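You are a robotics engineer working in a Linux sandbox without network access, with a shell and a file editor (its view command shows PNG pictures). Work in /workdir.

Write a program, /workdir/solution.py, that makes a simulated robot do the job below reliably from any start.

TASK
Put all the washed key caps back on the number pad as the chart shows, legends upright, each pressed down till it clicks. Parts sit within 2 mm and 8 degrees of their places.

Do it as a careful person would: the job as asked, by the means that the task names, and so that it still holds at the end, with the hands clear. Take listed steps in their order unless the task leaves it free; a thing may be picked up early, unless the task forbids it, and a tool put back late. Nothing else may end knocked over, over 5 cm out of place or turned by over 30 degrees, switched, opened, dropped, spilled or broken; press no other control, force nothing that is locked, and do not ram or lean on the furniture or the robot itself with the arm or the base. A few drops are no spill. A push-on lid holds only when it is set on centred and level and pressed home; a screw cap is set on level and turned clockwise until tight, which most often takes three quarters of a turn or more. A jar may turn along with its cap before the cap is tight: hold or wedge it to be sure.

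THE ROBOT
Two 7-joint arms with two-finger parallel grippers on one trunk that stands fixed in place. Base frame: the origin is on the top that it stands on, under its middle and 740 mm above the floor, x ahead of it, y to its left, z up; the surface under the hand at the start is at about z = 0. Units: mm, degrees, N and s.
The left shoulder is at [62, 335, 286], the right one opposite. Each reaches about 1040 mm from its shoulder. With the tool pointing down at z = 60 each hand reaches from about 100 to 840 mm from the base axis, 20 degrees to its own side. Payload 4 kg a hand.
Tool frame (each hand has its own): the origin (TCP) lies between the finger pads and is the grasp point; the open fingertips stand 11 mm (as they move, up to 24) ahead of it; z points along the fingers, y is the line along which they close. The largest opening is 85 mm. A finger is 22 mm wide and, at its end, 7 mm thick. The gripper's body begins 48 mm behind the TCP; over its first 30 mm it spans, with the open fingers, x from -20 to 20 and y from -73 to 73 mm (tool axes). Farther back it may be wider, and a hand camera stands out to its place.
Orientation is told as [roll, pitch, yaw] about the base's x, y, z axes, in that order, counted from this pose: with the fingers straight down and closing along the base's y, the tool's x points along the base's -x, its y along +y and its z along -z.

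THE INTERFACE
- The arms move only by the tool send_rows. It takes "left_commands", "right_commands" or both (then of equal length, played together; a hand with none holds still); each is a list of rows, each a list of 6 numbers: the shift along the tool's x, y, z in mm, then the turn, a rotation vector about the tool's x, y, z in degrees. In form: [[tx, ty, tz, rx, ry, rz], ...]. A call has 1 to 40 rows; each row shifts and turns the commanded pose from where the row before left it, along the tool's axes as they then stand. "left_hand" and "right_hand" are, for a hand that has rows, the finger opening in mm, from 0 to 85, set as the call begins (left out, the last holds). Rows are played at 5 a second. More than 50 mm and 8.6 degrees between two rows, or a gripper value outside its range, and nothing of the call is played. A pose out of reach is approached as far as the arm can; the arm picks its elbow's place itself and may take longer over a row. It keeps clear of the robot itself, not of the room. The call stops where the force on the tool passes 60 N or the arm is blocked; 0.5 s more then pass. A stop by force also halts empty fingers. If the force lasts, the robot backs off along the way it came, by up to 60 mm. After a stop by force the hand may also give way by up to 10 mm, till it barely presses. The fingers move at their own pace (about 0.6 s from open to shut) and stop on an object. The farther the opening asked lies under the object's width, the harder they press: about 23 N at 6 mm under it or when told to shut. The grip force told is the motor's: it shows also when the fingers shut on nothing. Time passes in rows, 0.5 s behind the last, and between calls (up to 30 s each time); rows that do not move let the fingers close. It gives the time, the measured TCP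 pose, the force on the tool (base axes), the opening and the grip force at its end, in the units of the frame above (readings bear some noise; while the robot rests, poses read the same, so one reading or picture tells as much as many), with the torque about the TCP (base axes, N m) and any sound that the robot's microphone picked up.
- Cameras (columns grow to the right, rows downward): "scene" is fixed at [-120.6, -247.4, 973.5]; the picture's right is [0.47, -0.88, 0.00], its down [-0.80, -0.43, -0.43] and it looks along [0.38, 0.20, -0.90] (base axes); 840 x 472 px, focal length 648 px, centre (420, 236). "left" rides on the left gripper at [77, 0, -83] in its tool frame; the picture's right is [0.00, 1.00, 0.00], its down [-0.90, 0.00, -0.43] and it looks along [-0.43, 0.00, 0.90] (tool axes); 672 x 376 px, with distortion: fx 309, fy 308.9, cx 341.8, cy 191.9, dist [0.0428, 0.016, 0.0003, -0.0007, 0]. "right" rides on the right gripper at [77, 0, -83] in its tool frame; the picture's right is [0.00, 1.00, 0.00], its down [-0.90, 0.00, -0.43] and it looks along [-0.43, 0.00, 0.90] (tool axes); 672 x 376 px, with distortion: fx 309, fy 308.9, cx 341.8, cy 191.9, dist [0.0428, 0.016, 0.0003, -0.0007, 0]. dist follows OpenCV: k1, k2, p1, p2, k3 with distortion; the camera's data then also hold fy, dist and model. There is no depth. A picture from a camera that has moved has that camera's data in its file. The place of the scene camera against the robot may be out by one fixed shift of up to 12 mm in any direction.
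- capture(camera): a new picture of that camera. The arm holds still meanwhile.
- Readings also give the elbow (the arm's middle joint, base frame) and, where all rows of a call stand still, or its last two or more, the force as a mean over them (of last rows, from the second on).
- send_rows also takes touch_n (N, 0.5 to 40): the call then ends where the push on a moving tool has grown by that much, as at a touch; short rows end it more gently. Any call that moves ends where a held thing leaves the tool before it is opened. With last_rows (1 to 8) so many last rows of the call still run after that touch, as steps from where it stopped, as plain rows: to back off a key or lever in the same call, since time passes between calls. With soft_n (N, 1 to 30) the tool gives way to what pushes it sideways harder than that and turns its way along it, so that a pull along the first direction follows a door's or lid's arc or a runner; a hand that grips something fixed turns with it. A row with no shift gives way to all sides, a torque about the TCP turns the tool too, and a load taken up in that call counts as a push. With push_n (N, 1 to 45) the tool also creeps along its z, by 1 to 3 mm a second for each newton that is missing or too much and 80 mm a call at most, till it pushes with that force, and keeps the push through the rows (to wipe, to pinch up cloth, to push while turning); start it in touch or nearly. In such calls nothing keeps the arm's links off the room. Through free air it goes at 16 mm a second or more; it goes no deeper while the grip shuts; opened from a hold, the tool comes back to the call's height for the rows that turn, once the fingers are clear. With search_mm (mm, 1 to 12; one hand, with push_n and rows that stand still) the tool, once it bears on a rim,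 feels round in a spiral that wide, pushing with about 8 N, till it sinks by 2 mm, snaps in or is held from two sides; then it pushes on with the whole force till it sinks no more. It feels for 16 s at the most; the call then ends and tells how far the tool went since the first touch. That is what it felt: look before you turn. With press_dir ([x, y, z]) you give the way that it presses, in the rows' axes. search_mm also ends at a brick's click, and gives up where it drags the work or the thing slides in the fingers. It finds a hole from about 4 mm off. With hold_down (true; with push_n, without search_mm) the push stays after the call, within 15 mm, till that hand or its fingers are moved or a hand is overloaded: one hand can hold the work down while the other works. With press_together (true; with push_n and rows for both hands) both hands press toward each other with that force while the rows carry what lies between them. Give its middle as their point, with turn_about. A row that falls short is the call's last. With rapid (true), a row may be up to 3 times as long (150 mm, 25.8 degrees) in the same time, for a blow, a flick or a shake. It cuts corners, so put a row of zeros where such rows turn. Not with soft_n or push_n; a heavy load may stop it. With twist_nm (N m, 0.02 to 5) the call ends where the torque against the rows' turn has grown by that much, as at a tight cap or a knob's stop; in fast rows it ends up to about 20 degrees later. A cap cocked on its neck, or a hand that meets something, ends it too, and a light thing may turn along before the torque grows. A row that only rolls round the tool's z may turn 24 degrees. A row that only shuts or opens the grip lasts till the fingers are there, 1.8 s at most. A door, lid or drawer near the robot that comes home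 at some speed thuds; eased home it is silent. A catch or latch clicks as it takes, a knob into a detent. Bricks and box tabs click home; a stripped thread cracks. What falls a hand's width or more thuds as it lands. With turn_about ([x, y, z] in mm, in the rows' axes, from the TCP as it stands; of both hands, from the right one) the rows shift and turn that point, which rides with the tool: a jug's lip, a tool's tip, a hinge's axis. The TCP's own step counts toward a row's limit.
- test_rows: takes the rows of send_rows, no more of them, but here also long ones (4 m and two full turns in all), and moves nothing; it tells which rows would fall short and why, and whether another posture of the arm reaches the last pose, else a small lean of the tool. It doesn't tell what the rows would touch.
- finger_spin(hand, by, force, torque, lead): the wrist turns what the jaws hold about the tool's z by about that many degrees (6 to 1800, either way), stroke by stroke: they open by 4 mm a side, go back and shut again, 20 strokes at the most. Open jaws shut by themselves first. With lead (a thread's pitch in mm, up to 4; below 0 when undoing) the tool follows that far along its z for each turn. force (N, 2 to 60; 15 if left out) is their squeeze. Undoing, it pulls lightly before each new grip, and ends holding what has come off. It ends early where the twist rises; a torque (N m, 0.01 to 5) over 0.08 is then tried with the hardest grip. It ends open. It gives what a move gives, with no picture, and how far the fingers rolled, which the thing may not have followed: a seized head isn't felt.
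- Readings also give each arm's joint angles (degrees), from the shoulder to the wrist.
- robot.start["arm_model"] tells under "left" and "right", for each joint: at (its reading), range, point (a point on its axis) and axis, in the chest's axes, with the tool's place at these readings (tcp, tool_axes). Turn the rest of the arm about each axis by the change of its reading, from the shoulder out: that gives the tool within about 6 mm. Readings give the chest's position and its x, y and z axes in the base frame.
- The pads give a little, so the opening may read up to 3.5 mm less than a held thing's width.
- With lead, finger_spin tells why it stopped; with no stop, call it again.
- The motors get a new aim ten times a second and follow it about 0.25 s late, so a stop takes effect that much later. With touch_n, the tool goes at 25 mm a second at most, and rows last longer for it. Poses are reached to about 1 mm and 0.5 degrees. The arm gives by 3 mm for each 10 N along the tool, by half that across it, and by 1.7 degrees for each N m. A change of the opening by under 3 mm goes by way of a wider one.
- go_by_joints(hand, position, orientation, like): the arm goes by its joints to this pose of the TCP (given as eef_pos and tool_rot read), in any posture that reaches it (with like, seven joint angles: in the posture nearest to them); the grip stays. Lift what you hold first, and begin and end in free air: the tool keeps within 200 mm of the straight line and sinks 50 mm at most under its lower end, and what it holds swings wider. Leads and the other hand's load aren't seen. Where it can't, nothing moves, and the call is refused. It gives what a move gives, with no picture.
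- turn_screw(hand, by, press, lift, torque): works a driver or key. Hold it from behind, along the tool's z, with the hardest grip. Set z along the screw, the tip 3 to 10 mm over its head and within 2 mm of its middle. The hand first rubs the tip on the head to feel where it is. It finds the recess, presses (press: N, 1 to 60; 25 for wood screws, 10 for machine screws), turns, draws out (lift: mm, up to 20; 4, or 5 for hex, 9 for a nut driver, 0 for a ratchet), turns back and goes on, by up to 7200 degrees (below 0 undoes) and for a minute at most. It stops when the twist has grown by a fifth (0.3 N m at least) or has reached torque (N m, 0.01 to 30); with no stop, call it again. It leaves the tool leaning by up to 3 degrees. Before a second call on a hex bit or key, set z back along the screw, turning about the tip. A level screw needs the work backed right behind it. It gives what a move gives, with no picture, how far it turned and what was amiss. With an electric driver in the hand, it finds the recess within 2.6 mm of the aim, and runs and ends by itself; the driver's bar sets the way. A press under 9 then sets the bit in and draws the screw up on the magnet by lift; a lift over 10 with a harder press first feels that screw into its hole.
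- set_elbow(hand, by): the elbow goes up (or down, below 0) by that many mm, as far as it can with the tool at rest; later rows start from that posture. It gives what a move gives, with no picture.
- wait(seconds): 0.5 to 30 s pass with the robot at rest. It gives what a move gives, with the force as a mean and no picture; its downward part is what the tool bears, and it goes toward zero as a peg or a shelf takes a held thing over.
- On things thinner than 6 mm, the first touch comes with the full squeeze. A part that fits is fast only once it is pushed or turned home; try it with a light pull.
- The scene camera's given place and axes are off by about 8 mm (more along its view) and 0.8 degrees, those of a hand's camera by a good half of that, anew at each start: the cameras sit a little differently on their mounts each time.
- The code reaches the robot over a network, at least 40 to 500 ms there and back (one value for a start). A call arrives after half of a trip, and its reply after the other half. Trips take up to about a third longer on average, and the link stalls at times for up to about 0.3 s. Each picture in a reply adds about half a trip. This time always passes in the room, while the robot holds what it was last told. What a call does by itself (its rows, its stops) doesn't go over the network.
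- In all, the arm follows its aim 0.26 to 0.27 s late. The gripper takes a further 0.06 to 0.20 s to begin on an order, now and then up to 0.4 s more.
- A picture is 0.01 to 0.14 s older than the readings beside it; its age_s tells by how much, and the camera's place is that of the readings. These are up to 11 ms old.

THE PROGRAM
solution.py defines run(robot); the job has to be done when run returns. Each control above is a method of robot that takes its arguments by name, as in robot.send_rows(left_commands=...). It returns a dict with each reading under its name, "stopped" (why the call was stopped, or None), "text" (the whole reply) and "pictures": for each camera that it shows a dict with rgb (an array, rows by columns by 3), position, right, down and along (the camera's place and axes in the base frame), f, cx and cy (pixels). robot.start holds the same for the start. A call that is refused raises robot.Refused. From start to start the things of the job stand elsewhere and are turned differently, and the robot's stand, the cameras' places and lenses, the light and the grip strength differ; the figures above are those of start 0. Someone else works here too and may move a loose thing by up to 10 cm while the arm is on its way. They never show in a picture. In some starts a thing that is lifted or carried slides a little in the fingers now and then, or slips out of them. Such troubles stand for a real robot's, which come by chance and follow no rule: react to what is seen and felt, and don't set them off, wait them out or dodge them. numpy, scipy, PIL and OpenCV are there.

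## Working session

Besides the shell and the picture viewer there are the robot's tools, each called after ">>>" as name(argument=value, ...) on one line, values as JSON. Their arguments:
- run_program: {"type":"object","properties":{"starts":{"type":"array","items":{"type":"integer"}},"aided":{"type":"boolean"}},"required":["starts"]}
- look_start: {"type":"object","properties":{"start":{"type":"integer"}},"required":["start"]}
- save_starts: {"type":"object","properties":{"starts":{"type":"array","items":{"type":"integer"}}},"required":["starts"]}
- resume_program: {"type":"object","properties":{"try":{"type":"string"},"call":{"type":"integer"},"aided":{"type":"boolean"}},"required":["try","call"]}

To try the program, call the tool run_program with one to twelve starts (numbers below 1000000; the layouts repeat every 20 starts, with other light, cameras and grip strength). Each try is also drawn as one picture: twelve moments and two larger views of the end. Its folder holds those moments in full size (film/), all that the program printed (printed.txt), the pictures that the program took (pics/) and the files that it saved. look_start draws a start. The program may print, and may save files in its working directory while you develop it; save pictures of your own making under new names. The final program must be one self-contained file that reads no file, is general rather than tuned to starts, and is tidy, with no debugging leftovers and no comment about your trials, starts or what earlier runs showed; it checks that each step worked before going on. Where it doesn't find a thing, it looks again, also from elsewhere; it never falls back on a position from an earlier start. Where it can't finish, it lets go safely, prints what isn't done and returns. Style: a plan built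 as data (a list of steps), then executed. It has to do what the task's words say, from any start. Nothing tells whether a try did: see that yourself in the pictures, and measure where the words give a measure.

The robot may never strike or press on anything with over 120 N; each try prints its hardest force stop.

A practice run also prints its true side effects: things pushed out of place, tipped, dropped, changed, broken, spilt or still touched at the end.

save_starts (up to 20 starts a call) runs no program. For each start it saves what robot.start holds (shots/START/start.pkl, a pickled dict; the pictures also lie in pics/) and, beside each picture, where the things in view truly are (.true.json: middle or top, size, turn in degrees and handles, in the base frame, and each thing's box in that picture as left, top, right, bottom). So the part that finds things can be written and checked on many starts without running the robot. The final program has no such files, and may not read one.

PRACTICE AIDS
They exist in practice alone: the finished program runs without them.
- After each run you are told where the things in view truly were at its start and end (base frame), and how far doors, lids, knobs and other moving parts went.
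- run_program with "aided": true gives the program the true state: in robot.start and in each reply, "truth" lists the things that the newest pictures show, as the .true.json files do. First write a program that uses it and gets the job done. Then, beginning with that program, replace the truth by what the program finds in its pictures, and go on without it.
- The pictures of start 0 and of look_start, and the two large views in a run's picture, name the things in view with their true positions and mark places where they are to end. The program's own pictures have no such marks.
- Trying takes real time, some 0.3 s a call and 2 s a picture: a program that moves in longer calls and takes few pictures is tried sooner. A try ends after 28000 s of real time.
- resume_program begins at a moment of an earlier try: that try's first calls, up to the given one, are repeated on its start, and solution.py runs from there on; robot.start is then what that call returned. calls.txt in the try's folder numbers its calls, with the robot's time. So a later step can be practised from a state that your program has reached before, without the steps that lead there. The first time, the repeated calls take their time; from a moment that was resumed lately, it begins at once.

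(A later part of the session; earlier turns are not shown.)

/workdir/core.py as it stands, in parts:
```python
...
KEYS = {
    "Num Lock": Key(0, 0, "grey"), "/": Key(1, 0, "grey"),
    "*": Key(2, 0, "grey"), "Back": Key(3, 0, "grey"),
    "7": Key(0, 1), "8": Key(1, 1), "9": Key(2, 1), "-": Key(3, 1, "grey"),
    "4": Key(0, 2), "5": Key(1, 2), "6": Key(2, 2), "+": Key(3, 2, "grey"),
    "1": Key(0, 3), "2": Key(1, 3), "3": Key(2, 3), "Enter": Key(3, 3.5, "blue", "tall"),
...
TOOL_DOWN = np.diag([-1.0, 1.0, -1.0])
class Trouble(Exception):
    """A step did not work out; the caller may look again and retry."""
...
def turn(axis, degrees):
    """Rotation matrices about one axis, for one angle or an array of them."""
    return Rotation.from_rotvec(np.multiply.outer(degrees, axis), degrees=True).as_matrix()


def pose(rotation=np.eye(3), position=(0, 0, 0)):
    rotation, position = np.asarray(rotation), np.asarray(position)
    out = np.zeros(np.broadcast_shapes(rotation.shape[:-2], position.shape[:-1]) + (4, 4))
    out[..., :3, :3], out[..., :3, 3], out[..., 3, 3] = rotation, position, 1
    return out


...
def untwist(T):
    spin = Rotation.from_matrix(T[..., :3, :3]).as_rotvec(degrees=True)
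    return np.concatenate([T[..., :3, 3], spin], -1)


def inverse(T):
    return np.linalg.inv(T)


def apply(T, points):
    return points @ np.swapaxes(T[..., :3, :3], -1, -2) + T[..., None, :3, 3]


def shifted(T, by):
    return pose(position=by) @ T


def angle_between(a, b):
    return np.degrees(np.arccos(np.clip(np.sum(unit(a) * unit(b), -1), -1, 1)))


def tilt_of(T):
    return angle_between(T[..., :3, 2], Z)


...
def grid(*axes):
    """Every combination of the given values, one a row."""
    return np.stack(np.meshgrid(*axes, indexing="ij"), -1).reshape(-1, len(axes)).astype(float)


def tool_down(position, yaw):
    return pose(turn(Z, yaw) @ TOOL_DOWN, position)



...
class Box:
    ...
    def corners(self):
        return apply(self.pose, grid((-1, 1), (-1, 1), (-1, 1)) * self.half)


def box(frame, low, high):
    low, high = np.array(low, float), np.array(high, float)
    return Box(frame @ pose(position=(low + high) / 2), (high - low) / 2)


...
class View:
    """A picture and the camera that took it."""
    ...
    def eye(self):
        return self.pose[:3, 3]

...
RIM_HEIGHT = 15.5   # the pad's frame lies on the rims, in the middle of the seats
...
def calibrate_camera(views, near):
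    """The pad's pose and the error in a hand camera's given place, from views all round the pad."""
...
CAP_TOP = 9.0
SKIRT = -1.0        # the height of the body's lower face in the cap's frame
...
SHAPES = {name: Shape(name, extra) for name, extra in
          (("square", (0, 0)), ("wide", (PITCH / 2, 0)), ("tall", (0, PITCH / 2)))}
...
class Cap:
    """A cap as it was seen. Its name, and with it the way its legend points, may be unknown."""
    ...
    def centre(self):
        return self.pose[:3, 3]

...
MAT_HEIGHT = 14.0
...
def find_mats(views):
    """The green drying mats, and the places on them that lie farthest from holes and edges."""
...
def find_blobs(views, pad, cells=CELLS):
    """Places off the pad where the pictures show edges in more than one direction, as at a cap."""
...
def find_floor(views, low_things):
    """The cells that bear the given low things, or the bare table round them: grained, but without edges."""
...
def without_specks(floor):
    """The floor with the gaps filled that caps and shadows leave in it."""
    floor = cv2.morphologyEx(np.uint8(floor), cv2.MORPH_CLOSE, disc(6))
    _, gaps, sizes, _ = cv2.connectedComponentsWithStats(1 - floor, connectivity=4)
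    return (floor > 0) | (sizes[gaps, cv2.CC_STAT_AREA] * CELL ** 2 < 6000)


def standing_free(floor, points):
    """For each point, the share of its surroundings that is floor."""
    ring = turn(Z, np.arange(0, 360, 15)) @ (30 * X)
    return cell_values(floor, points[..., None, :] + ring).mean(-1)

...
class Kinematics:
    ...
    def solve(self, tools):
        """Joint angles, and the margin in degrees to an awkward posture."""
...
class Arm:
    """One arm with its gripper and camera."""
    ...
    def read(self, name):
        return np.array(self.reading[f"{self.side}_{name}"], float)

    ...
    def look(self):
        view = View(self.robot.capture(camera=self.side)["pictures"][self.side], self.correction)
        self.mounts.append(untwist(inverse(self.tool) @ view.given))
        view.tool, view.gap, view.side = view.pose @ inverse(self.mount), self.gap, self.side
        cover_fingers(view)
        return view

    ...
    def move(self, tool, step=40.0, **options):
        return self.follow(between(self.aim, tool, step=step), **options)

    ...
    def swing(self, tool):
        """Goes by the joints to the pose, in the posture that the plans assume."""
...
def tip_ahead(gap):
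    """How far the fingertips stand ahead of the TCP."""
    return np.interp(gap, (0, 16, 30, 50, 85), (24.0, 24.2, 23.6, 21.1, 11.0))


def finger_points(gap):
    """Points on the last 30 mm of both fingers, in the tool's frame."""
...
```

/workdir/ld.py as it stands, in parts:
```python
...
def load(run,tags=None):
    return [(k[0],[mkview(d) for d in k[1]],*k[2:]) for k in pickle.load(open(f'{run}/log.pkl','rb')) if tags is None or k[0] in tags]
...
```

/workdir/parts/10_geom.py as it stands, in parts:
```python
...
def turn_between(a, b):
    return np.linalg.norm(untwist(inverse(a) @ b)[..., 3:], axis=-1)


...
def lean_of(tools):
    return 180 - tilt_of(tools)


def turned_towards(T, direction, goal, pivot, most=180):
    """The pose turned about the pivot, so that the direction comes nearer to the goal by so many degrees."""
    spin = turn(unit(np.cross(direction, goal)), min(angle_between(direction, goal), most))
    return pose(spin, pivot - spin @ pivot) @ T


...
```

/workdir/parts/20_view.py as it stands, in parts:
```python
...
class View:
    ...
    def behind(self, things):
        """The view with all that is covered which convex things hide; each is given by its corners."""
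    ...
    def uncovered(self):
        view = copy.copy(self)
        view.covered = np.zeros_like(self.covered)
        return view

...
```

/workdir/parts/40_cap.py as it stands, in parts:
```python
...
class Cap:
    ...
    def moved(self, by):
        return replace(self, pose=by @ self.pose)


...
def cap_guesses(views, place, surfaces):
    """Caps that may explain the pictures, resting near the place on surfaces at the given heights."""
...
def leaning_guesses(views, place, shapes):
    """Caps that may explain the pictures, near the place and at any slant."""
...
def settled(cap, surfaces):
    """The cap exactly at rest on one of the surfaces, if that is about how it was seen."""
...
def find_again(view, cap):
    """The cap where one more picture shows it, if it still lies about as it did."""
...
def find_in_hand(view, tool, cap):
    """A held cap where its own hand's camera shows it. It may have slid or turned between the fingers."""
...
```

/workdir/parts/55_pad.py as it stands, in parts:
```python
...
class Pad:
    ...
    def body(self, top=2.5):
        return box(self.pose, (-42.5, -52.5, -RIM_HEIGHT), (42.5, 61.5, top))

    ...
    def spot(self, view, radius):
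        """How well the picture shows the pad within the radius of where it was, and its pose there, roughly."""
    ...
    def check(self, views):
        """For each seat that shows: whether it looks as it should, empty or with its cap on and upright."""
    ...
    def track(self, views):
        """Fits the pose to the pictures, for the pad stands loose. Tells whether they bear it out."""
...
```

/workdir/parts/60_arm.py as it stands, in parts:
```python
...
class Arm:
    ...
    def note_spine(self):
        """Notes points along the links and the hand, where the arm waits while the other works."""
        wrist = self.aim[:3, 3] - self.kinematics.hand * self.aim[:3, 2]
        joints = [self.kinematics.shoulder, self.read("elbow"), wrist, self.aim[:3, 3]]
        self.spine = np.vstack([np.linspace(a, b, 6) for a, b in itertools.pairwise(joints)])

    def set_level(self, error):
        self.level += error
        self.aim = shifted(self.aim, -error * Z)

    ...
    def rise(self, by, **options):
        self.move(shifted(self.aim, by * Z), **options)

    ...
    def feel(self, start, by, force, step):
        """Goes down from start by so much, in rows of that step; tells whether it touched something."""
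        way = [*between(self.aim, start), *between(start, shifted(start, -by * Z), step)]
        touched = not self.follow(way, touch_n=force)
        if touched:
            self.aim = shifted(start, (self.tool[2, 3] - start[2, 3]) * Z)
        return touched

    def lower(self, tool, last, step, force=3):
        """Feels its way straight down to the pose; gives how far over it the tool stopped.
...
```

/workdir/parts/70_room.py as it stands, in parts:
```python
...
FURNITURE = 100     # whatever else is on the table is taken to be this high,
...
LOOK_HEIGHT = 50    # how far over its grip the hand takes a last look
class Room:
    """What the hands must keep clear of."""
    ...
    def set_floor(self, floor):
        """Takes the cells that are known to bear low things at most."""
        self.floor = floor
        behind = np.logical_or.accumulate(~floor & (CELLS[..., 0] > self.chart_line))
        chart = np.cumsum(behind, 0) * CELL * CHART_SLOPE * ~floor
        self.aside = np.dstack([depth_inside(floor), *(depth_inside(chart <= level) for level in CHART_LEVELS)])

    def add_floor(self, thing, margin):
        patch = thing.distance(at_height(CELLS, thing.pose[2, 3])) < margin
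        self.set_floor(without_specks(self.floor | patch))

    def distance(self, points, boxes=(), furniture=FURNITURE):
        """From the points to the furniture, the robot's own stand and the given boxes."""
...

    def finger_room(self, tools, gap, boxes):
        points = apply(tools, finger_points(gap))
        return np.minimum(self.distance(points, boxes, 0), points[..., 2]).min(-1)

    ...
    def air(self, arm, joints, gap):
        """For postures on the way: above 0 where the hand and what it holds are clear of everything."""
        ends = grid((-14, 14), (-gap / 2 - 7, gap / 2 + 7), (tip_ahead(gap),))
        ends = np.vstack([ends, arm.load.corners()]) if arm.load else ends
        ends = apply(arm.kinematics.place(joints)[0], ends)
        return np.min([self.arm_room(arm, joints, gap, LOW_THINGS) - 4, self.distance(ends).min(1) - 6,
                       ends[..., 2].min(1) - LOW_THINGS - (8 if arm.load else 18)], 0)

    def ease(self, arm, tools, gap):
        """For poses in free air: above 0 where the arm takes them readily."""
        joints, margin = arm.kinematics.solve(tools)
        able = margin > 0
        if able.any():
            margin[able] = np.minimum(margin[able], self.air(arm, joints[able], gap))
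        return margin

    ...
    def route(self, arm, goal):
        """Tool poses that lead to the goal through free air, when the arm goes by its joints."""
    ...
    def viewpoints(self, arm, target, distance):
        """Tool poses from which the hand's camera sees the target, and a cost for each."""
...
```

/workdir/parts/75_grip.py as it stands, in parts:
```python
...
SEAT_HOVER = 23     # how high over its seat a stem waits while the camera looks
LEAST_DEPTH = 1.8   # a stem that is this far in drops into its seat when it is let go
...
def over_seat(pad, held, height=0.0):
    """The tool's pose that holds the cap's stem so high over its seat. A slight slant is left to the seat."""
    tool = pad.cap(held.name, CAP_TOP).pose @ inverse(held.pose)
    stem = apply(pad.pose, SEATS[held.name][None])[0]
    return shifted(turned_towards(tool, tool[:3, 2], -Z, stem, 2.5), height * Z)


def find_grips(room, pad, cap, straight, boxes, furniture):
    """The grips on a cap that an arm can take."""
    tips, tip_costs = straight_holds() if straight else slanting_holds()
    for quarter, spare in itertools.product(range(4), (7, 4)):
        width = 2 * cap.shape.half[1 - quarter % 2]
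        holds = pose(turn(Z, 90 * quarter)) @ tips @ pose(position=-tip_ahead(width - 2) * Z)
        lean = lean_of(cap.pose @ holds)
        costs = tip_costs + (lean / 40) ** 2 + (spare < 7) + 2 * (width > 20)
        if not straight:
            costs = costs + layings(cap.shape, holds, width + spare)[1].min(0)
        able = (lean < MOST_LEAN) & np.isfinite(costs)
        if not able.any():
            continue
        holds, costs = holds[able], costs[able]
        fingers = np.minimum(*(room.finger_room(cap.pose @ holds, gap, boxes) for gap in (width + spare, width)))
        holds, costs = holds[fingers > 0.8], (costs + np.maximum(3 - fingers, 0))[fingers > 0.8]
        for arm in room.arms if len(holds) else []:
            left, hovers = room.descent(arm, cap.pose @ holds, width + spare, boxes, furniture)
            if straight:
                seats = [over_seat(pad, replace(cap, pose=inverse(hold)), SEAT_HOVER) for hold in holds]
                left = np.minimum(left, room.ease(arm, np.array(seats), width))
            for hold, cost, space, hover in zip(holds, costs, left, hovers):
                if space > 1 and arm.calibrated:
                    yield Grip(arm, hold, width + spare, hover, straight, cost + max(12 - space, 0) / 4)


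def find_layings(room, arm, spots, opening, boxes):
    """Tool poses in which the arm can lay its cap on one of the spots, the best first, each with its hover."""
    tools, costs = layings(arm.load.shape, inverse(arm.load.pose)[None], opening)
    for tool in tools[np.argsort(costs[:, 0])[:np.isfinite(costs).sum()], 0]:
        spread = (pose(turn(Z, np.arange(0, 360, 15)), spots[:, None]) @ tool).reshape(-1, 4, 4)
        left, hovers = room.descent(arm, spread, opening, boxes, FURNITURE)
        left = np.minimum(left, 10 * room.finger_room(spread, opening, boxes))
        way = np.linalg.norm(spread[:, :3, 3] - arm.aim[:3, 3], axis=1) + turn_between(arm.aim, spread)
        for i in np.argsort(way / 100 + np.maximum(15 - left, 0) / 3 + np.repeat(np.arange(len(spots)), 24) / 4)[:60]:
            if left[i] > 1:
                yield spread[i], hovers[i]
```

```bash
cd /workdir && python3 - <<'E'
def sub(f,a,b):
    s=open(f).read(); assert a in s,(f,a); open(f,'w').write(s.replace(a,b))
sub('parts/70_room.py','''    def finger_room(self, tools, gap, boxes):
        points = apply(tools, finger_points(gap))
        return np.minimum(self.distance(points, boxes, 0), points[..., 2]).min(-1)''','''    def finger_room(self, tools, gap, boxes, furniture):
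        points = apply(tools, finger_points(gap))
        return np.minimum(self.distance(points, boxes, furniture), points[..., 2]).min(-1)''')
sub('parts/75_grip.py','room.finger_room(cap.pose @ holds, gap, boxes)','room.finger_room(cap.pose @ holds, gap, boxes, furniture)')
sub('parts/75_grip.py','room.finger_room(spread, opening, boxes)','room.finger_room(spread, opening, boxes, FURNITURE)')
E
cat > parts/80_job.py <<'E'


# ---------------------------------------------------------------- the job

# yaw towards the arm's own side, lean, and how far ahead of the TCP the pad lies
CALIBRATION_VIEWS = [(20, 0, 100), (20, 22, 75), (110, 0, 65), (110, 25, 80),
                     (200, 0, 65), (200, -20, 75), (265, 20, 75), (265, 0, 65)]
# where the stem is tried, along the tool's x and y, when it lands on the rim
NUDGES = [(0, 0), (0, 0), (1.1, 0), (-1.1, 0), (0, 1.1), (0, -1.1)]
MOST_ROUNDS = 7


@dataclass(eq=False)
class Errand:
    """The work on one place where a cap may lie."""
    place: np.ndarray
    thorough: bool = False
    cap: Cap = None
    neighbours: list = field(default_factory=list)
    grip: Grip = None
    blocked: list = field(default_factory=list)     # tool poses that the fingers didn't get down to
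    looks: int = 0


class Job:
    """The steps. Each raises Trouble if it didn't work, and may give further steps, to be taken next."""

    def __init__(self, robot):
        self.robot = robot
        self.arms = [Arm(robot, "left"), Arm(robot, "right")]
        self.active = None
        self.room = Room(self.arms)
        self.pad = Pad(pose(position=(330, 0, RIM_HEIGHT)))
        self.mats, self.spots = [], np.zeros((0, 3))
        self.errands, self.vain, self.survey_eyes = [], [], []
        self.progress = []      # how many caps were on at each survey

    # ---- getting about

    def park(self, arm):
        self.travel(arm, tool_down([320, arm.outward * 600, 330], arm.outward * 90))
        arm.note_spine()

    def use(self, arm):
        """Only one arm works at a time; the other waits at its parking place."""
        if self.active not in (None, arm):
            self.park(self.active)
        self.active = arm

    def get_clear(self, arm):
        """Lifts the hand into free air, if it is below."""
        heights = np.arange(0, 150, 10)
        free = self.room.ease(arm, shifted(arm.aim, np.outer(heights, Z)), arm.gap) > -3
        if free.any() and not free[0]:
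            arm.rise(heights[free.argmax()] + 3)

    def travel(self, arm, goal, opening=None):
        """Goes through free air. The fingers close before the way and open after it."""
        self.get_clear(arm)
        if opening is not None and opening < arm.opening:
            arm.grip(opening)
        for tool in self.room.route(arm, goal):
            arm.swing(tool)
        if opening is not None and opening > arm.opening:
            arm.grip(opening)

    def reach_cost(self, arm, place):
        far = np.linalg.norm(place[:2] - arm.kinematics.shoulder[:2])
        return 3 * (arm is not self.active) + max(far - 560, 0) / 50

    def able_arms(self):
        """The arms that can be sent to look: a loaded one, or else those with known cameras."""
        return [arm for arm in self.arms if arm.load] or [arm for arm in self.arms if arm.calibrated] or self.arms

    def look_at(self, target, distance, others=(), facing=None):
        """A picture of the target, from another side than the other pictures and, if given, from that side."""
        options = []
        for arm in self.able_arms():
            tools, cost = self.room.viewpoints(arm, target, distance)
            sights = (tools @ arm.mount)[:, :3, 3] - target
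            for view in others:
                cost += np.maximum(45 - angle_between(sights, view.eye - target), 0) / 5
            if facing is not None:
                cost += np.maximum(angle_between(sights, facing) - 30, 0) / 5
            cost += np.abs(arm.kinematics.solve(tools)[0] - arm.joints).max(1) / 120 + self.reach_cost(arm, target)
            options += [(value, arm, tool) for value, tool in zip(cost, tools)]
        for _, arm, tool in sorted(options, key=lambda option: option[0])[:8]:
            try:
                self.use(arm)
                self.travel(arm, tool, None if arm.load else 85)
                return arm.look()
            except Trouble as trouble:
                print(f"Trying another view: {trouble}.")
        raise Trouble("no camera gets a view")

    # ---- learning the table

    def draw_back(self):
        """Takes both hands from wherever they start to their parking places."""
        for arm in self.arms:
            arm.rise(max(340 - arm.aim[2, 3], 0))
            arm.note_spine()
        for arm in sorted(self.arms, key=lambda arm: -arm.aim[1, 3] * arm.outward):
            self.park(arm)

    def pad_sightings(self):
        """Pictures that may show the pad, each taken when it is asked for."""
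        yield View(self.robot.capture(camera="scene")["pictures"]["scene"])
        for aside in (0, 150, -150, 300, -300):
            yield self.look_at(self.pad.centre + aside * Y, 260)

    def find_pad(self):
        for view in self.pad_sightings():
            pad = Pad(self.pad.spot(view, 280)[1], self.pad.seated)
            try:
                close = self.look_at(pad.centre, 190)
            except Trouble:
                continue
            score, pad.pose = pad.spot(close, 35)
            if pad.track([close]) if self.active.calibrated else score > 0.4:
                self.pad = pad
                return
        raise Trouble("the pad is not to be found")

    def feel_level(self, arm):
        """Touches the rims with the shut fingers, to learn how high the arm reads them."""
        self.use(arm)
        self.room.chart_line = self.pad.centre[0] + 110
        self.room.add_floor(box(self.pad.pose, (-150, -100, -1), (150, 60, 1)), 40)
        tool = tool_down(self.pad.centre + tip_ahead(0) * Z, arm.outward * 20)
        self.travel(arm, shifted(tool, LOOK_HEIGHT * Z), 0)
        error = arm.lower(shifted(tool, -8 * Z), 14, 1, force=2.5) - 8
        arm.rise(LOOK_HEIGHT + 20, opening=85)
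        if abs(error) > 7:
            raise Trouble("the fingers don't meet the pad where it was seen")
        arm.set_level(error)

    def calibrate(self, arm):
        """Finds the hand camera's true place from pictures of the pad taken all round it."""
        self.use(arm)
        views = []
        for yaw, lean, ahead in CALIBRATION_VIEWS:
            spin = turn(Z, arm.outward * yaw) @ TOOL_DOWN @ turn(Y, -lean)
            tools = pose(spin, self.pad.centre - np.array([(10, 0, ahead + more) for more in (0, 20, 40)]) @ spin.T)
            for tool in tools[self.room.ease(arm, tools, 85) > 0][:1]:
                self.travel(arm, tool, 85)
                views.append(arm.look())
        if len(views) < 4:
            raise Trouble(f"the {arm.side} camera gets too few views of the pad")
        self.pad.pose, arm.correction, arm.glow = calibrate_camera(views, self.pad)
        arm.calibrated = True

    def overview(self):
        """Pictures of all the table from above; later ones take in more of it, from other places."""
        more = 40 * min(len(self.progress), 3)
        cells = grid(np.arange(50 - more / 2, 531 + more / 2, 40), np.arange(-420 - more, 421 + more, 40), (0,))
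        cells = cells + self.pad.centre[1] * Y
        stops = self.room.overview(self.able_arms(), cells, self.survey_eyes, 14 + more // 20)
        views = []
        while stops:
            costs = [1000 * (arm is not self.active) + np.abs(arm.kinematics.solve(tool[None])[0] - arm.joints)[0] @ [3, 2, 0, 2, 1, 1, 0.5]
                     for arm, tool in stops]
            arm, tool = stops.pop(int(np.argmin(costs)))
            try:
                self.use(arm)
                self.travel(arm, tool, 85)
                views.append(arm.look().behind(thing.corners() for thing in self.room.stand))
            except Trouble as trouble:
                print(f"Leaving out a view: {trouble}.")
        if len(views) < 6:
            raise Trouble("the cameras get too few views of the table")
        self.survey_eyes += [view.eye for view in views]
        return views

    def survey(self):
        """Maps the table, and plans an errand to every place where a cap may lie."""
        views = self.overview()
        self.mats, self.spots = find_mats(views)
        self.room.set_floor(without_specks(find_floor(views, [self.pad.body(), *self.mats])))
        places = find_blobs(views, self.pad.body())
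        free = standing_free(self.room.floor, places)
        tried = np.array([sum(np.linalg.norm(place - other) < 12 for other in self.vain) for place in places])
        doubt = 2 * (free < 0.5) + (free < 0.85) + tried
        order = np.lexsort((-self.active.outward * places[:, 1], np.maximum(doubt, 1) if not self.progress else doubt))
        self.errands = [Errand(places[i], thorough=bool(self.progress)) for i in order
                        if doubt[i] <= 1 + len(self.progress) and free[i] > 0.15]
        self.progress.append(len(self.pad.seated))
        return [(self.examine, errand) for errand in self.errands] + [(self.inspect,)]

    # ---- one cap

    def surfaces(self, place):
        """The heights on which a cap may rest near the place."""
        mat = min([mat.aside(place) for mat in self.mats], default=np.inf)
        pad = self.pad.body().aside(place)
        out = [0] * bool(min(mat, pad) > -12)
        out += [MAT_HEIGHT, MAT_HEIGHT - SKIRT - CAP_TOP] * bool(mat < 20)
        return out + [RIM_HEIGHT - 7, RIM_HEIGHT - 2.5, RIM_HEIGHT, RIM_HEIGHT + SEATED + CAP_TOP] * bool(pad < 10)

    def best_loose(self, guesses):
        """The likeliest of the guesses that isn't a seated cap."""
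        loose = [cap for cap in guesses if cap.name not in self.pad.seated
                 and all(self.pad.cap(name).box().distance(cap.centre) > 0 for name in self.pad.seated)]
        return max(loose, key=lambda cap: cap.score, default=Cap(SHAPES["square"], np.eye(4)))

    def identify(self, errand):
        """Looks at the errand's place from up to four sides, till a cap is plain. Also gives the pictures."""
        place, surfaces = errand.place, self.surfaces(errand.place)
        views, facing = [self.look_at(place, 150)], None
        for count in (2, 3, 4):
            views.append(self.look_at(place, 150, views, facing))
            cap = self.best_loose(cap_guesses(views, place, surfaces))
            if count == 3 and not cap.name and (errand.thorough or cap.score > 4):
                shapes = {SHAPES["square" if KEYS[name].shape == "square" else "wide"] for name in self.pad.free}
                guesses = leaning_guesses(views, [*place[:2], np.mean(surfaces) + 11], shapes)
                cap = max(cap, self.best_loose(guesses), key=lambda guess: guess.score + 1.5 * (guess is cap))
            if (cap.name and cap.sure) or cap.score < (count - 3 if errand.thorough else count):
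                break
            if cap.sure:
                place, facing = cap.centre, cap.pose[:3, 2] if tilt_of(cap.pose) < 120 else None
        return settled(cap, surfaces), views

    def examine(self, errand):
        """Finds the cap at the errand's place and its neighbours, and plans what to do with it."""
        if errand not in self.errands or not self.pad.free:
            return None
        errand.looks += 1
        cap, views = self.identify(errand)
        if not cap.sure or not (cap.name or standing_free(self.room.floor, cap.centre) > 0.5):
            self.vain.append(errand.place)
            self.errands.remove(errand)
            return None
        others = [other.place for other in self.errands if other is not errand]
        near = [place for place in others if 8 < cap.box().aside(place) < 45]
        guesses = [guess for place in near for guess in [self.best_loose(
            [other for other in cap_guesses(views, place, self.surfaces(place)) if cap.box().distance(other.centre) > 4])]]
        errand.cap, errand.neighbours = cap, [guess for guess in guesses if guess.sure]
        self.room.add_floor(cap.box(), 18)
        errand.grip = self.choose_grip(errand)
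        if errand.grip.straight:
            return [(self.pick, errand), (self.insert, errand), (self.press, errand)]
        return [(self.pick, errand), (self.lay, errand), (self.examine, errand)]

    def clutter(self, errand):
        """Boxes for all low things but the errand's own cap."""
        places = [other.place for other in self.errands if errand.cap.box().distance(other.place) >= 45]
        return [*self.pad.boxes(), *self.mats, *(cap.box() for cap in errand.neighbours),
                *(box(pose(position=place), (-14, -14, -13), (14, 14, 6)) for place in places)]

    def choose_grip(self, errand):
        """The best grip; one that suits the seat if it can be, and clear of furniture however high."""
        cap, boxes = errand.cap, self.clutter(errand)

        def cost(grip):
            tool = cap.pose @ grip.hold
            again = sum(turn_between(tool, other) < 25 for other in errand.blocked)
            spin = np.abs(grip.arm.kinematics.solve(tool[None])[0] - grip.arm.joints).max()
            return grip.cost + self.reach_cost(grip.arm, cap.centre) + spin / 200 + 6 * again

        for furniture, straight in itertools.product((FURNITURE, 55, 25), (True, False)):
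            if not straight or (cap.name and len(errand.blocked) < 3):
                grips = list(find_grips(self.room, self.pad, cap, straight, boxes, furniture))
                if grips:
                    return min(grips, key=cost)
        self.errands.remove(errand)
        raise Trouble(f"there is no room to grip the cap {cap.name or 'at hand'} yet")

    def pick(self, errand):
        grip, arm = errand.grip, errand.grip.arm
        self.use(arm)
        tool = errand.cap.pose @ grip.hold
        self.travel(arm, shifted(tool, grip.hover * Z), grip.opening)
        if grip.hover > LOOK_HEIGHT and arm.feel(arm.aim, grip.hover - LOOK_HEIGHT, 3, 5):
            errand.blocked.append(tool)
            raise Trouble("the hand met something on its way down")
        errand.cap = cap = find_again(arm.look(), errand.cap)
        tool = cap.pose @ grip.hold
        if arm.lower(tool, 10, 2) > 1.5:
            errand.blocked.append(tool)
            raise Trouble("the fingers met something on their way down")
        arm.grip(0)
        width = 2 * np.abs(grip.hold[:2, 1]) @ cap.shape.half
        if not -4.5 < arm.gap - width < 1.5:
            arm.grip(grip.opening)
            raise Trouble("the fingers didn't close on the cap")
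        held = cap.moved(inverse(arm.tool))
        arm.load = held.moved(pose(position=-held.centre[1] * Y))
        self.errands = [other for other in self.errands if other is errand or cap.box().aside(other.place) > 8]
        arm.rise(grip.hover)
        self.check_hold(arm)

    def check_hold(self, arm):
        if not arm.holding:
            raise Trouble("the cap slipped out of the fingers")

    def see_load(self, arm):
        """Measures how the cap sits in the fingers; gives the picture."""
        view = arm.look()
        self.check_hold(arm)
        arm.load = find_in_hand(view.uncovered(), arm.tool, arm.load.moved(arm.tool)).moved(inverse(arm.tool))
        return view.behind([arm.load.moved(arm.tool).corners(1.2)])

    def lay(self, errand):
        """Lays the held cap on a mat, as upright as the hold allows."""
        arm, opening = errand.grip.arm, errand.grip.opening
        boxes = self.clutter(errand)
        others = [errand.cap.centre] + [other.place for other in self.errands if other is not errand]
        space = np.min([-mat.aside(self.spots) for mat in self.mats], 0, initial=0, where=False) if False else None
        spots = self.free_spots(others)
        for tool, hover in itertools.islice(find_layings(self.room, arm, spots, opening, boxes), 10):
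            try:
                self.travel(arm, shifted(tool, hover * Z))
                break
            except Trouble:
                self.check_hold(arm)
        else:
            raise Trouble("there is no place to lay the cap")
        self.check_hold(arm)
        arm.lower(shifted(tool, -4 * Z), 14, 1.2, force=2.5)
        self.check_hold(arm)
        errand.place, errand.blocked = arm.load.moved(arm.tool).centre, []
        self.let_go(arm, opening)
        arm.rise(hover)

    def free_spots(self, taken):
        """The places on the mats that are good to lay a cap on, the best first."""
        inside = np.array([-min(mat.aside(spot) for mat in self.mats) for spot in self.spots])
        apart = np.linalg.norm(self.spots[:, None, :2] - np.array(taken)[:, :2], axis=-1).min(1)
        return self.spots[np.argsort(-np.minimum(inside, 40) - np.minimum(apart, 60))[:8]]

    def let_go(self, arm, opening):
        arm.grip(opening)
        arm.load = None

    def insert(self, errand):
        """Sets the held cap's stem into its seat and lets go."""
        arm = errand.grip.arm
        self.travel(arm, over_seat(self.pad, arm.load, SEAT_HOVER))
        for nudge in NUDGES:
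            view = self.see_load(arm)
            if not self.pad.track([view]):
                self.find_pad()
                self.travel(arm, over_seat(self.pad, arm.load, SEAT_HOVER))
                continue
            tool = over_seat(self.pad, arm.load) @ pose(position=[*nudge, 0])
            spare = apply(tool, finger_points(arm.gap))[:, 2].min() - (self.pad.centre[2] + SEATED + CAP_TOP)
            if lean_of(tool) > 15 or (spare < LEAST_DEPTH and self.pad.seated):
                raise Trouble("the cap sits badly in the fingers")
            depth = np.clip(spare + 1, 3.5, 5.5)
            if arm.lower(shifted(tool, -depth * Z), depth + 2.5, 1) < depth - LEAST_DEPTH:
                self.check_hold(arm)
                self.let_go(arm, errand.grip.opening)
                errand.place = self.pad.cap(errand.cap.name).centre
                arm.rise(14)
                return
            arm.move(shifted(tool, SEAT_HOVER * Z))
        raise Trouble("the stem doesn't go into its seat")

    def press(self, errand):
        """Presses the cap home with the shut fingers, and looks at it."""
        arm, name = errand.grip.arm, errand.cap.name
        cap = self.pad.cap(name)
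        level = turned_towards(arm.aim, arm.aim[:3, 2], -Z, arm.aim[:3, 3])
        tool = pose(level[:3, :3], [*cap.centre[:2], RIM_HEIGHT + SEATED + CAP_TOP + tip_ahead(0)])
        arm.move(shifted(tool, 11 * Z), opening=0)
        arm.feel(arm.aim, 13, 3, 1.5)
        home = False
        for force in (14, 22) if arm.tool[2, 3] - tool[2, 3] < 5 else ():
            home = home or arm.clicked
            if not home:
                arm.feel(arm.aim, 4 + force / 2, force, 1)
        home = home or arm.clicked or arm.tool[2, 3] - tool[2, 3] < 0.7
        arm.move(shifted(tool, 45 * Z))
        if not home:
            raise Trouble(f"the cap {name} doesn't click")
        self.pad.seated.append(name)
        self.errands.remove(errand)
        if self.pad.check([arm.look()]).get(name):
            print(f"{name} is on.")
            return None
        return [(self.check_pad,)]

    # ---- checking and recovering

    def check_pad(self):
        """Looks the pad over, and plans errands to the seats that don't look as they should."""
        views = []
        for _ in range(2):
            views.append(self.look_at(self.pad.centre + 8 * Z, 165, views))
            if not self.pad.track(views[-1:]):
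                self.find_pad()
                views = [self.active.look()]
        amiss = [name for name, right in self.pad.check(views).items() if not right]
        errands = [Errand(self.pad.cap(name, 8).centre, thorough=True) for name in amiss]
        for name in amiss:
            print(f"The seat of {name} doesn't look right.")
        self.errands += errands
        return [(self.examine, errand) for errand in errands]

    def inspect(self):
        """Ends a round: plans another while caps are missing and there is hope."""
        stuck = self.progress[-3:].count(len(self.pad.seated)) == 3
        again = self.pad.free and not stuck and len(self.progress) < MOST_ROUNDS
        return [(self.check_pad,), (self.survey,)] if again else [(self.check_pad,)]

    def recover(self, action, errand):
        """The steps that follow when one of an errand's steps has failed."""
        arm = self.active
        again = [(self.examine, errand)] if errand.looks < 5 else []
        if arm.load and arm.holding and action != self.lay:
            return [(self.lay, errand), *again]
        if arm.load and arm.holding:
            return [(self.set_down, errand), *again]
        if arm.load:
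            arm.load = None
            return [(self.check_pad,), *again]
        return again

    def set_down(self, errand):
        """Puts the held cap back where it was taken from."""
        arm, grip = errand.grip.arm, errand.grip
        tool = errand.cap.pose @ grip.hold
        self.travel(arm, shifted(tool, grip.hover * Z))
        arm.lower(tool, 14, 1.2, force=2.5)
        self.let_go(arm, grip.opening)
        arm.rise(grip.hover)

    def finish(self):
        """Lets go of whatever is still held, on what lies below, and parks the hand."""
        arm = self.active
        if arm and arm.holding:
            arm.feel(arm.aim, arm.tip_height, 2.5, 3)
            self.let_go(arm, arm.gap + 9)
        if arm:
            self.park(arm)


def execute(job, plan):
    """Takes the steps in turn. A failed step of an errand ends that errand; any other is tried again."""
    plan, failures = deque(plan), 0
    while plan:
        action, *subjects = step = plan.popleft()
        try:
            further = action(*subjects) or []
        except Trouble as trouble:
            print(f"Trouble in the step {action.__name__}: {trouble}.")
            if subjects and isinstance(subjects[0], Errand):
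                plan = deque(other for other in plan if subjects[0] not in other)
                further = job.recover(action, subjects[0])
            else:
                failures += 1
                if failures > 5:
                    return
                further = [step]
        plan.extendleft(reversed(further))


def run(robot):
    job = Job(robot)
    plan = [(job.draw_back,), (job.find_pad,)]
    plan += [(action, arm) for arm in job.arms for action in (job.feel_level, job.calibrate)]
    plan += [(job.survey,)]
    execute(job, plan)
    execute(job, [(job.finish,)])
    print("Not on the pad: " + ", ".join(job.pad.free) if job.pad.free else "All caps are on the pad.")
E
sed -i '/space = np.min(\[-mat.aside/d' parts/80_job.py
cat > mains/dev.py <<'E'

import pickle, time, traceback, builtins, functools
np.set_printoptions(suppress=True,linewidth=250,precision=2)
KEPT=[]; _LOG=[]; _S={}
def log(*a):
    if not _LOG: _LOG.append(open('log.txt','w')); _LOG.append(time.time())
    builtins.print(f'[{time.time()-_LOG[1]:.0f}]',*a,file=_LOG[0],flush=True)
def pack(x):
    if isinstance(x,View): return ('view',{k:v for k,v in x.__dict__.items() if k in('given','pose','focal','centre','lens','glow','n','side')},cv2.imencode('.png',x.covered)[1])
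    if isinstance(x,Cap): return ('cap',x.shape.name,x.pose,x.name,x.match,x.share,x.score)
    if isinstance(x,Pad): return ('pad',x.pose.copy(),list(x.seated))
    if isinstance(x,(list,tuple)): return [pack(y) for y in x]
    return x
def keep(tag,*things): KEPT.append((tag,_S['spy'].n,*pack(things)))
def dump(): pickle.dump(KEPT,open('log.pkl','wb'))
class Spy:
    def __init__(s,robot): s._r=robot; s.start=robot.start; s.Refused=robot.Refused; s.n=0; s.seen=set()
    def __getattr__(s,name):
        f=getattr(s._r,name)
        def call(**k):
            t=time.time()
            try: r=f(**k)
            except s.Refused as e: log('  REFUSED',name,e); raise
            s.n+=1; s.last=r
            if (name,tuple(sorted(r))) not in s.seen: s.seen.add((name,tuple(sorted(r)))); log('  keys',name,[x for x in r if not x.startswith(('left_','right_'))])
            if name!='capture':
                h=k.get('hand') or ('left' if 'left_commands' in k else 'right'); rows=k.get(h+'_commands')
                o=' '.join(f'{a[-4:]}={b:.3g}' for a,b in k.items() if a not in('hand','left_commands','right_commands','position','orientation','like'))
                txt=[l[:160] for l in r['text'].split('\n') if l and not any(l.startswith(x) for x in('left_','right_','chest','clock','left joints allow','right joints allow','stopped in row'))]
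                dj=f" dj {np.abs(np.array(r[h+'_joint angles'])-k['like']).max():.0f}" if 'like' in k else ''
                st=r['stopped'] or ''; st='TOUCH' if 'changed by as much' in st else st[:200]
                log(f"  #{s.n} {name[:4]} {h[0]} {len(rows) if rows else ''} {o} t={r['clock']} {time.time()-t:.1f}s",np.array(r[h+'_eef_pos']),np.array(r[h+'_tool_rot']),'F',np.array(r[h+'_wrist_force']),'gap',r[h+'_finger_gap'],st,dj,'|'.join(txt)[:400])
            return r
        return call
def cs(c): return f"{c.name} {c.shape.name} {c.centre.round(1)} tilt {tilt_of(c.pose):.1f} m {c.match:.2f} sh {c.share:.2f} sc {c.score:.1f}"
def watch(owner,name,after=None,before=None):
    f=owner[name] if isinstance(owner,dict) else getattr(owner,name)
    @functools.wraps(f)
    def g(*a,**k):
        t=time.process_time(); b=before(*a,**k) if before else None
        r=f(*a,**k); _S['cpu']=time.process_time()-t; _S['b']=b
        if after: after(r,*a,**k)
        return r
    owner.__setitem__(name,g) if isinstance(owner,dict) else setattr(owner,name,g)
def delta(a,b,axes=np.eye(3)): return (untwist(pose(a[:3,:3]@b[:3,:3].T,a[:3,3]-b[:3,3]))@np.kron(np.eye(2),axes)).round(1)
def instrument():
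    G=globals()
    def pr(*a): log('PRINT',*a); dump() if 'is on' in a[0] else builtins.print(*a)
    G['print']=pr
    watch(Arm,'look',lambda v,arm:v.__dict__.update(n=_S['spy'].n,side=arm.side))
    for n in 'draw_back find_pad feel_level calibrate survey examine pick lay insert press check_pad inspect set_down finish'.split():
        watch(Job,n,before=lambda j,*a,n=n:log('STEP',n,f'#{_S["spy"].n}',*[(x.place.round(),x.cap and x.cap.name) if isinstance(x,Errand) else x.side for x in a]) if not(n=='examine' and (a[0] not in j.errands or not j.pad.free)) else None)
    watch(Arm,'set_level',lambda r,arm,e:log(' level',arm.side,round(e,2)))
    watch(G,'calibrate_camera',lambda r,v,p:(log(' cal',len(v),untwist(r[0]),untwist(r[1]),round(r[2],2)),keep('cal',v,r[0])))
    watch(Pad,'spot',lambda r,p,v,rad:log(' spot',rad,round(r[0],2),untwist(r[1]).round(1),f"{_S['cpu']:.1f}s") if rad!=35 or not _S.get('c') else None)
    def tr(r,p,vs):
        c=p.check(vs); log(' track',r,delta(p.pose,_S['b']),f'{sum(c.values())}/{len(c)}',[n for n in c if not c[n]],f"{_S['cpu']:.1f}s"); keep('track',vs,p,r)
    watch(Pad,'track',tr,lambda p,vs:p.pose.copy())
    watch(Job,'overview',lambda r,j:keep('survey',r,j.pad))
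    watch(Job,'survey',lambda r,j:(log(' survey',len(j.mats),len(j.spots),[(*e.place[:2].astype(int).tolist(),round(float(standing_free(j.room.floor,e.place)),2)) for e in j.errands],f"{_S['cpu']:.1f}s"),keep('floor',np.packbits(j.room.floor),[e.place for e in j.errands],j.spots)))
    watch(Job,'identify',lambda r,j,e:(log(' identify',len(r[1]),cs(r[0]),f"{_S['cpu']:.1f}s"),keep('identify',r[1],r[0],e.place,j.pad)))
    watch(Job,'choose_grip',lambda g,j,e:log(' grip',g.arm.side,'straight' if g.straight else 'SLANT','lean',round(lean_of(e.cap.pose@g.hold)),'hold',g.hold[:3,3].round(1),'open',g.opening,'hover',g.hover,'cost',round(g.cost,1),'neighbours',[c.name for c in e.neighbours],f"{_S['cpu']:.1f}s"))
    watch(G,'find_again',lambda r,v,c:log(' again',delta(r.pose,c.pose)),lambda v,c:keep('again',v,c))
    watch(G,'find_in_hand',lambda r,v,t,c:(log(' inhand',delta(r.pose,c.pose,t[:3,:3]),'held',(inverse(t)@r.pose)[:3,3].round(1),f"{_S['cpu']:.1f}s"),keep('held',r)),lambda v,t,c:keep('inhand',v,t,c))
    watch(G,'same_cap',before=lambda s,k:log('  seen',cs(s)))
    watch(Arm,'lower',lambda r,arm,tool,*a,**k:log(' lower',round(r,2),'miss',(arm.tool[:2,3]-tool[:2,3]).round(2)))
_run=run
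def run(robot):
    _S['spy']=Spy(robot); instrument()
    try: _run(_S['spy'])
    except Exception: log(traceback.format_exc()); builtins.print(traceback.format_exc()[-600:])
    log('END cpu',round(time.process_time())); dump()
E
cat > build.sh <<'E'
#!/bin/bash
# usage: build.sh [final]
cd /workdir; cat parts/*.py mains/dev.py > core.py
if [ "$1" = final ]; then cat parts/*.py > solution.py; else cat core.py $1 > solution.py; fi; python3 -m py_compile solution.py && python3 -c "import core"; python3 -m pyflakes core.py 2>/dev/null
E
./build.sh; head -c 300 parts/95_data.py; cat runs/009_start0/pics/009_right.json; grep -n -i "capture" runs/009_start0/calls.txt | head -3
```

```text
# The ink of the caps' legends in the order of KEYS: levels 0 to 7, LEGEND_SCALE samples a mm.
LEGEND_INK = """
eNrtXYeW4yoMtQQ4///HDxWKE4PkefFmCuzZZCZzg2lWl7xtq20bIHRvU2RIEfM78uscmh57yO8hBQ+UOmQocv80FMwtIAC9FCimPRGKoBhD/j
zkb2LMLX8e8vBCg6b8KQo0Rdgg8k8ZFnd6oc8UGhOGGJCguYuNoEjQ/O2dXjpo/hEyNsrHFZoBG{"position": [227.9, -92.6, 197.6], "right": [0.3377, 0.9412, -0.0046], "down": [0.8497, -0.3027, 0.4317], "along": [0.405, -0.1497, -0.902], "f": 309.0, "cx": 341.8, "cy": 191.9, "fy": 308.9, "dist": [0.0428, 0.016, 0.0003, -0.0007, 0], "model": "radial", "age_s": 0.049}7:7 16.2 s capture
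9:9 20.8 s capture
11:11 24.1 s capture
```

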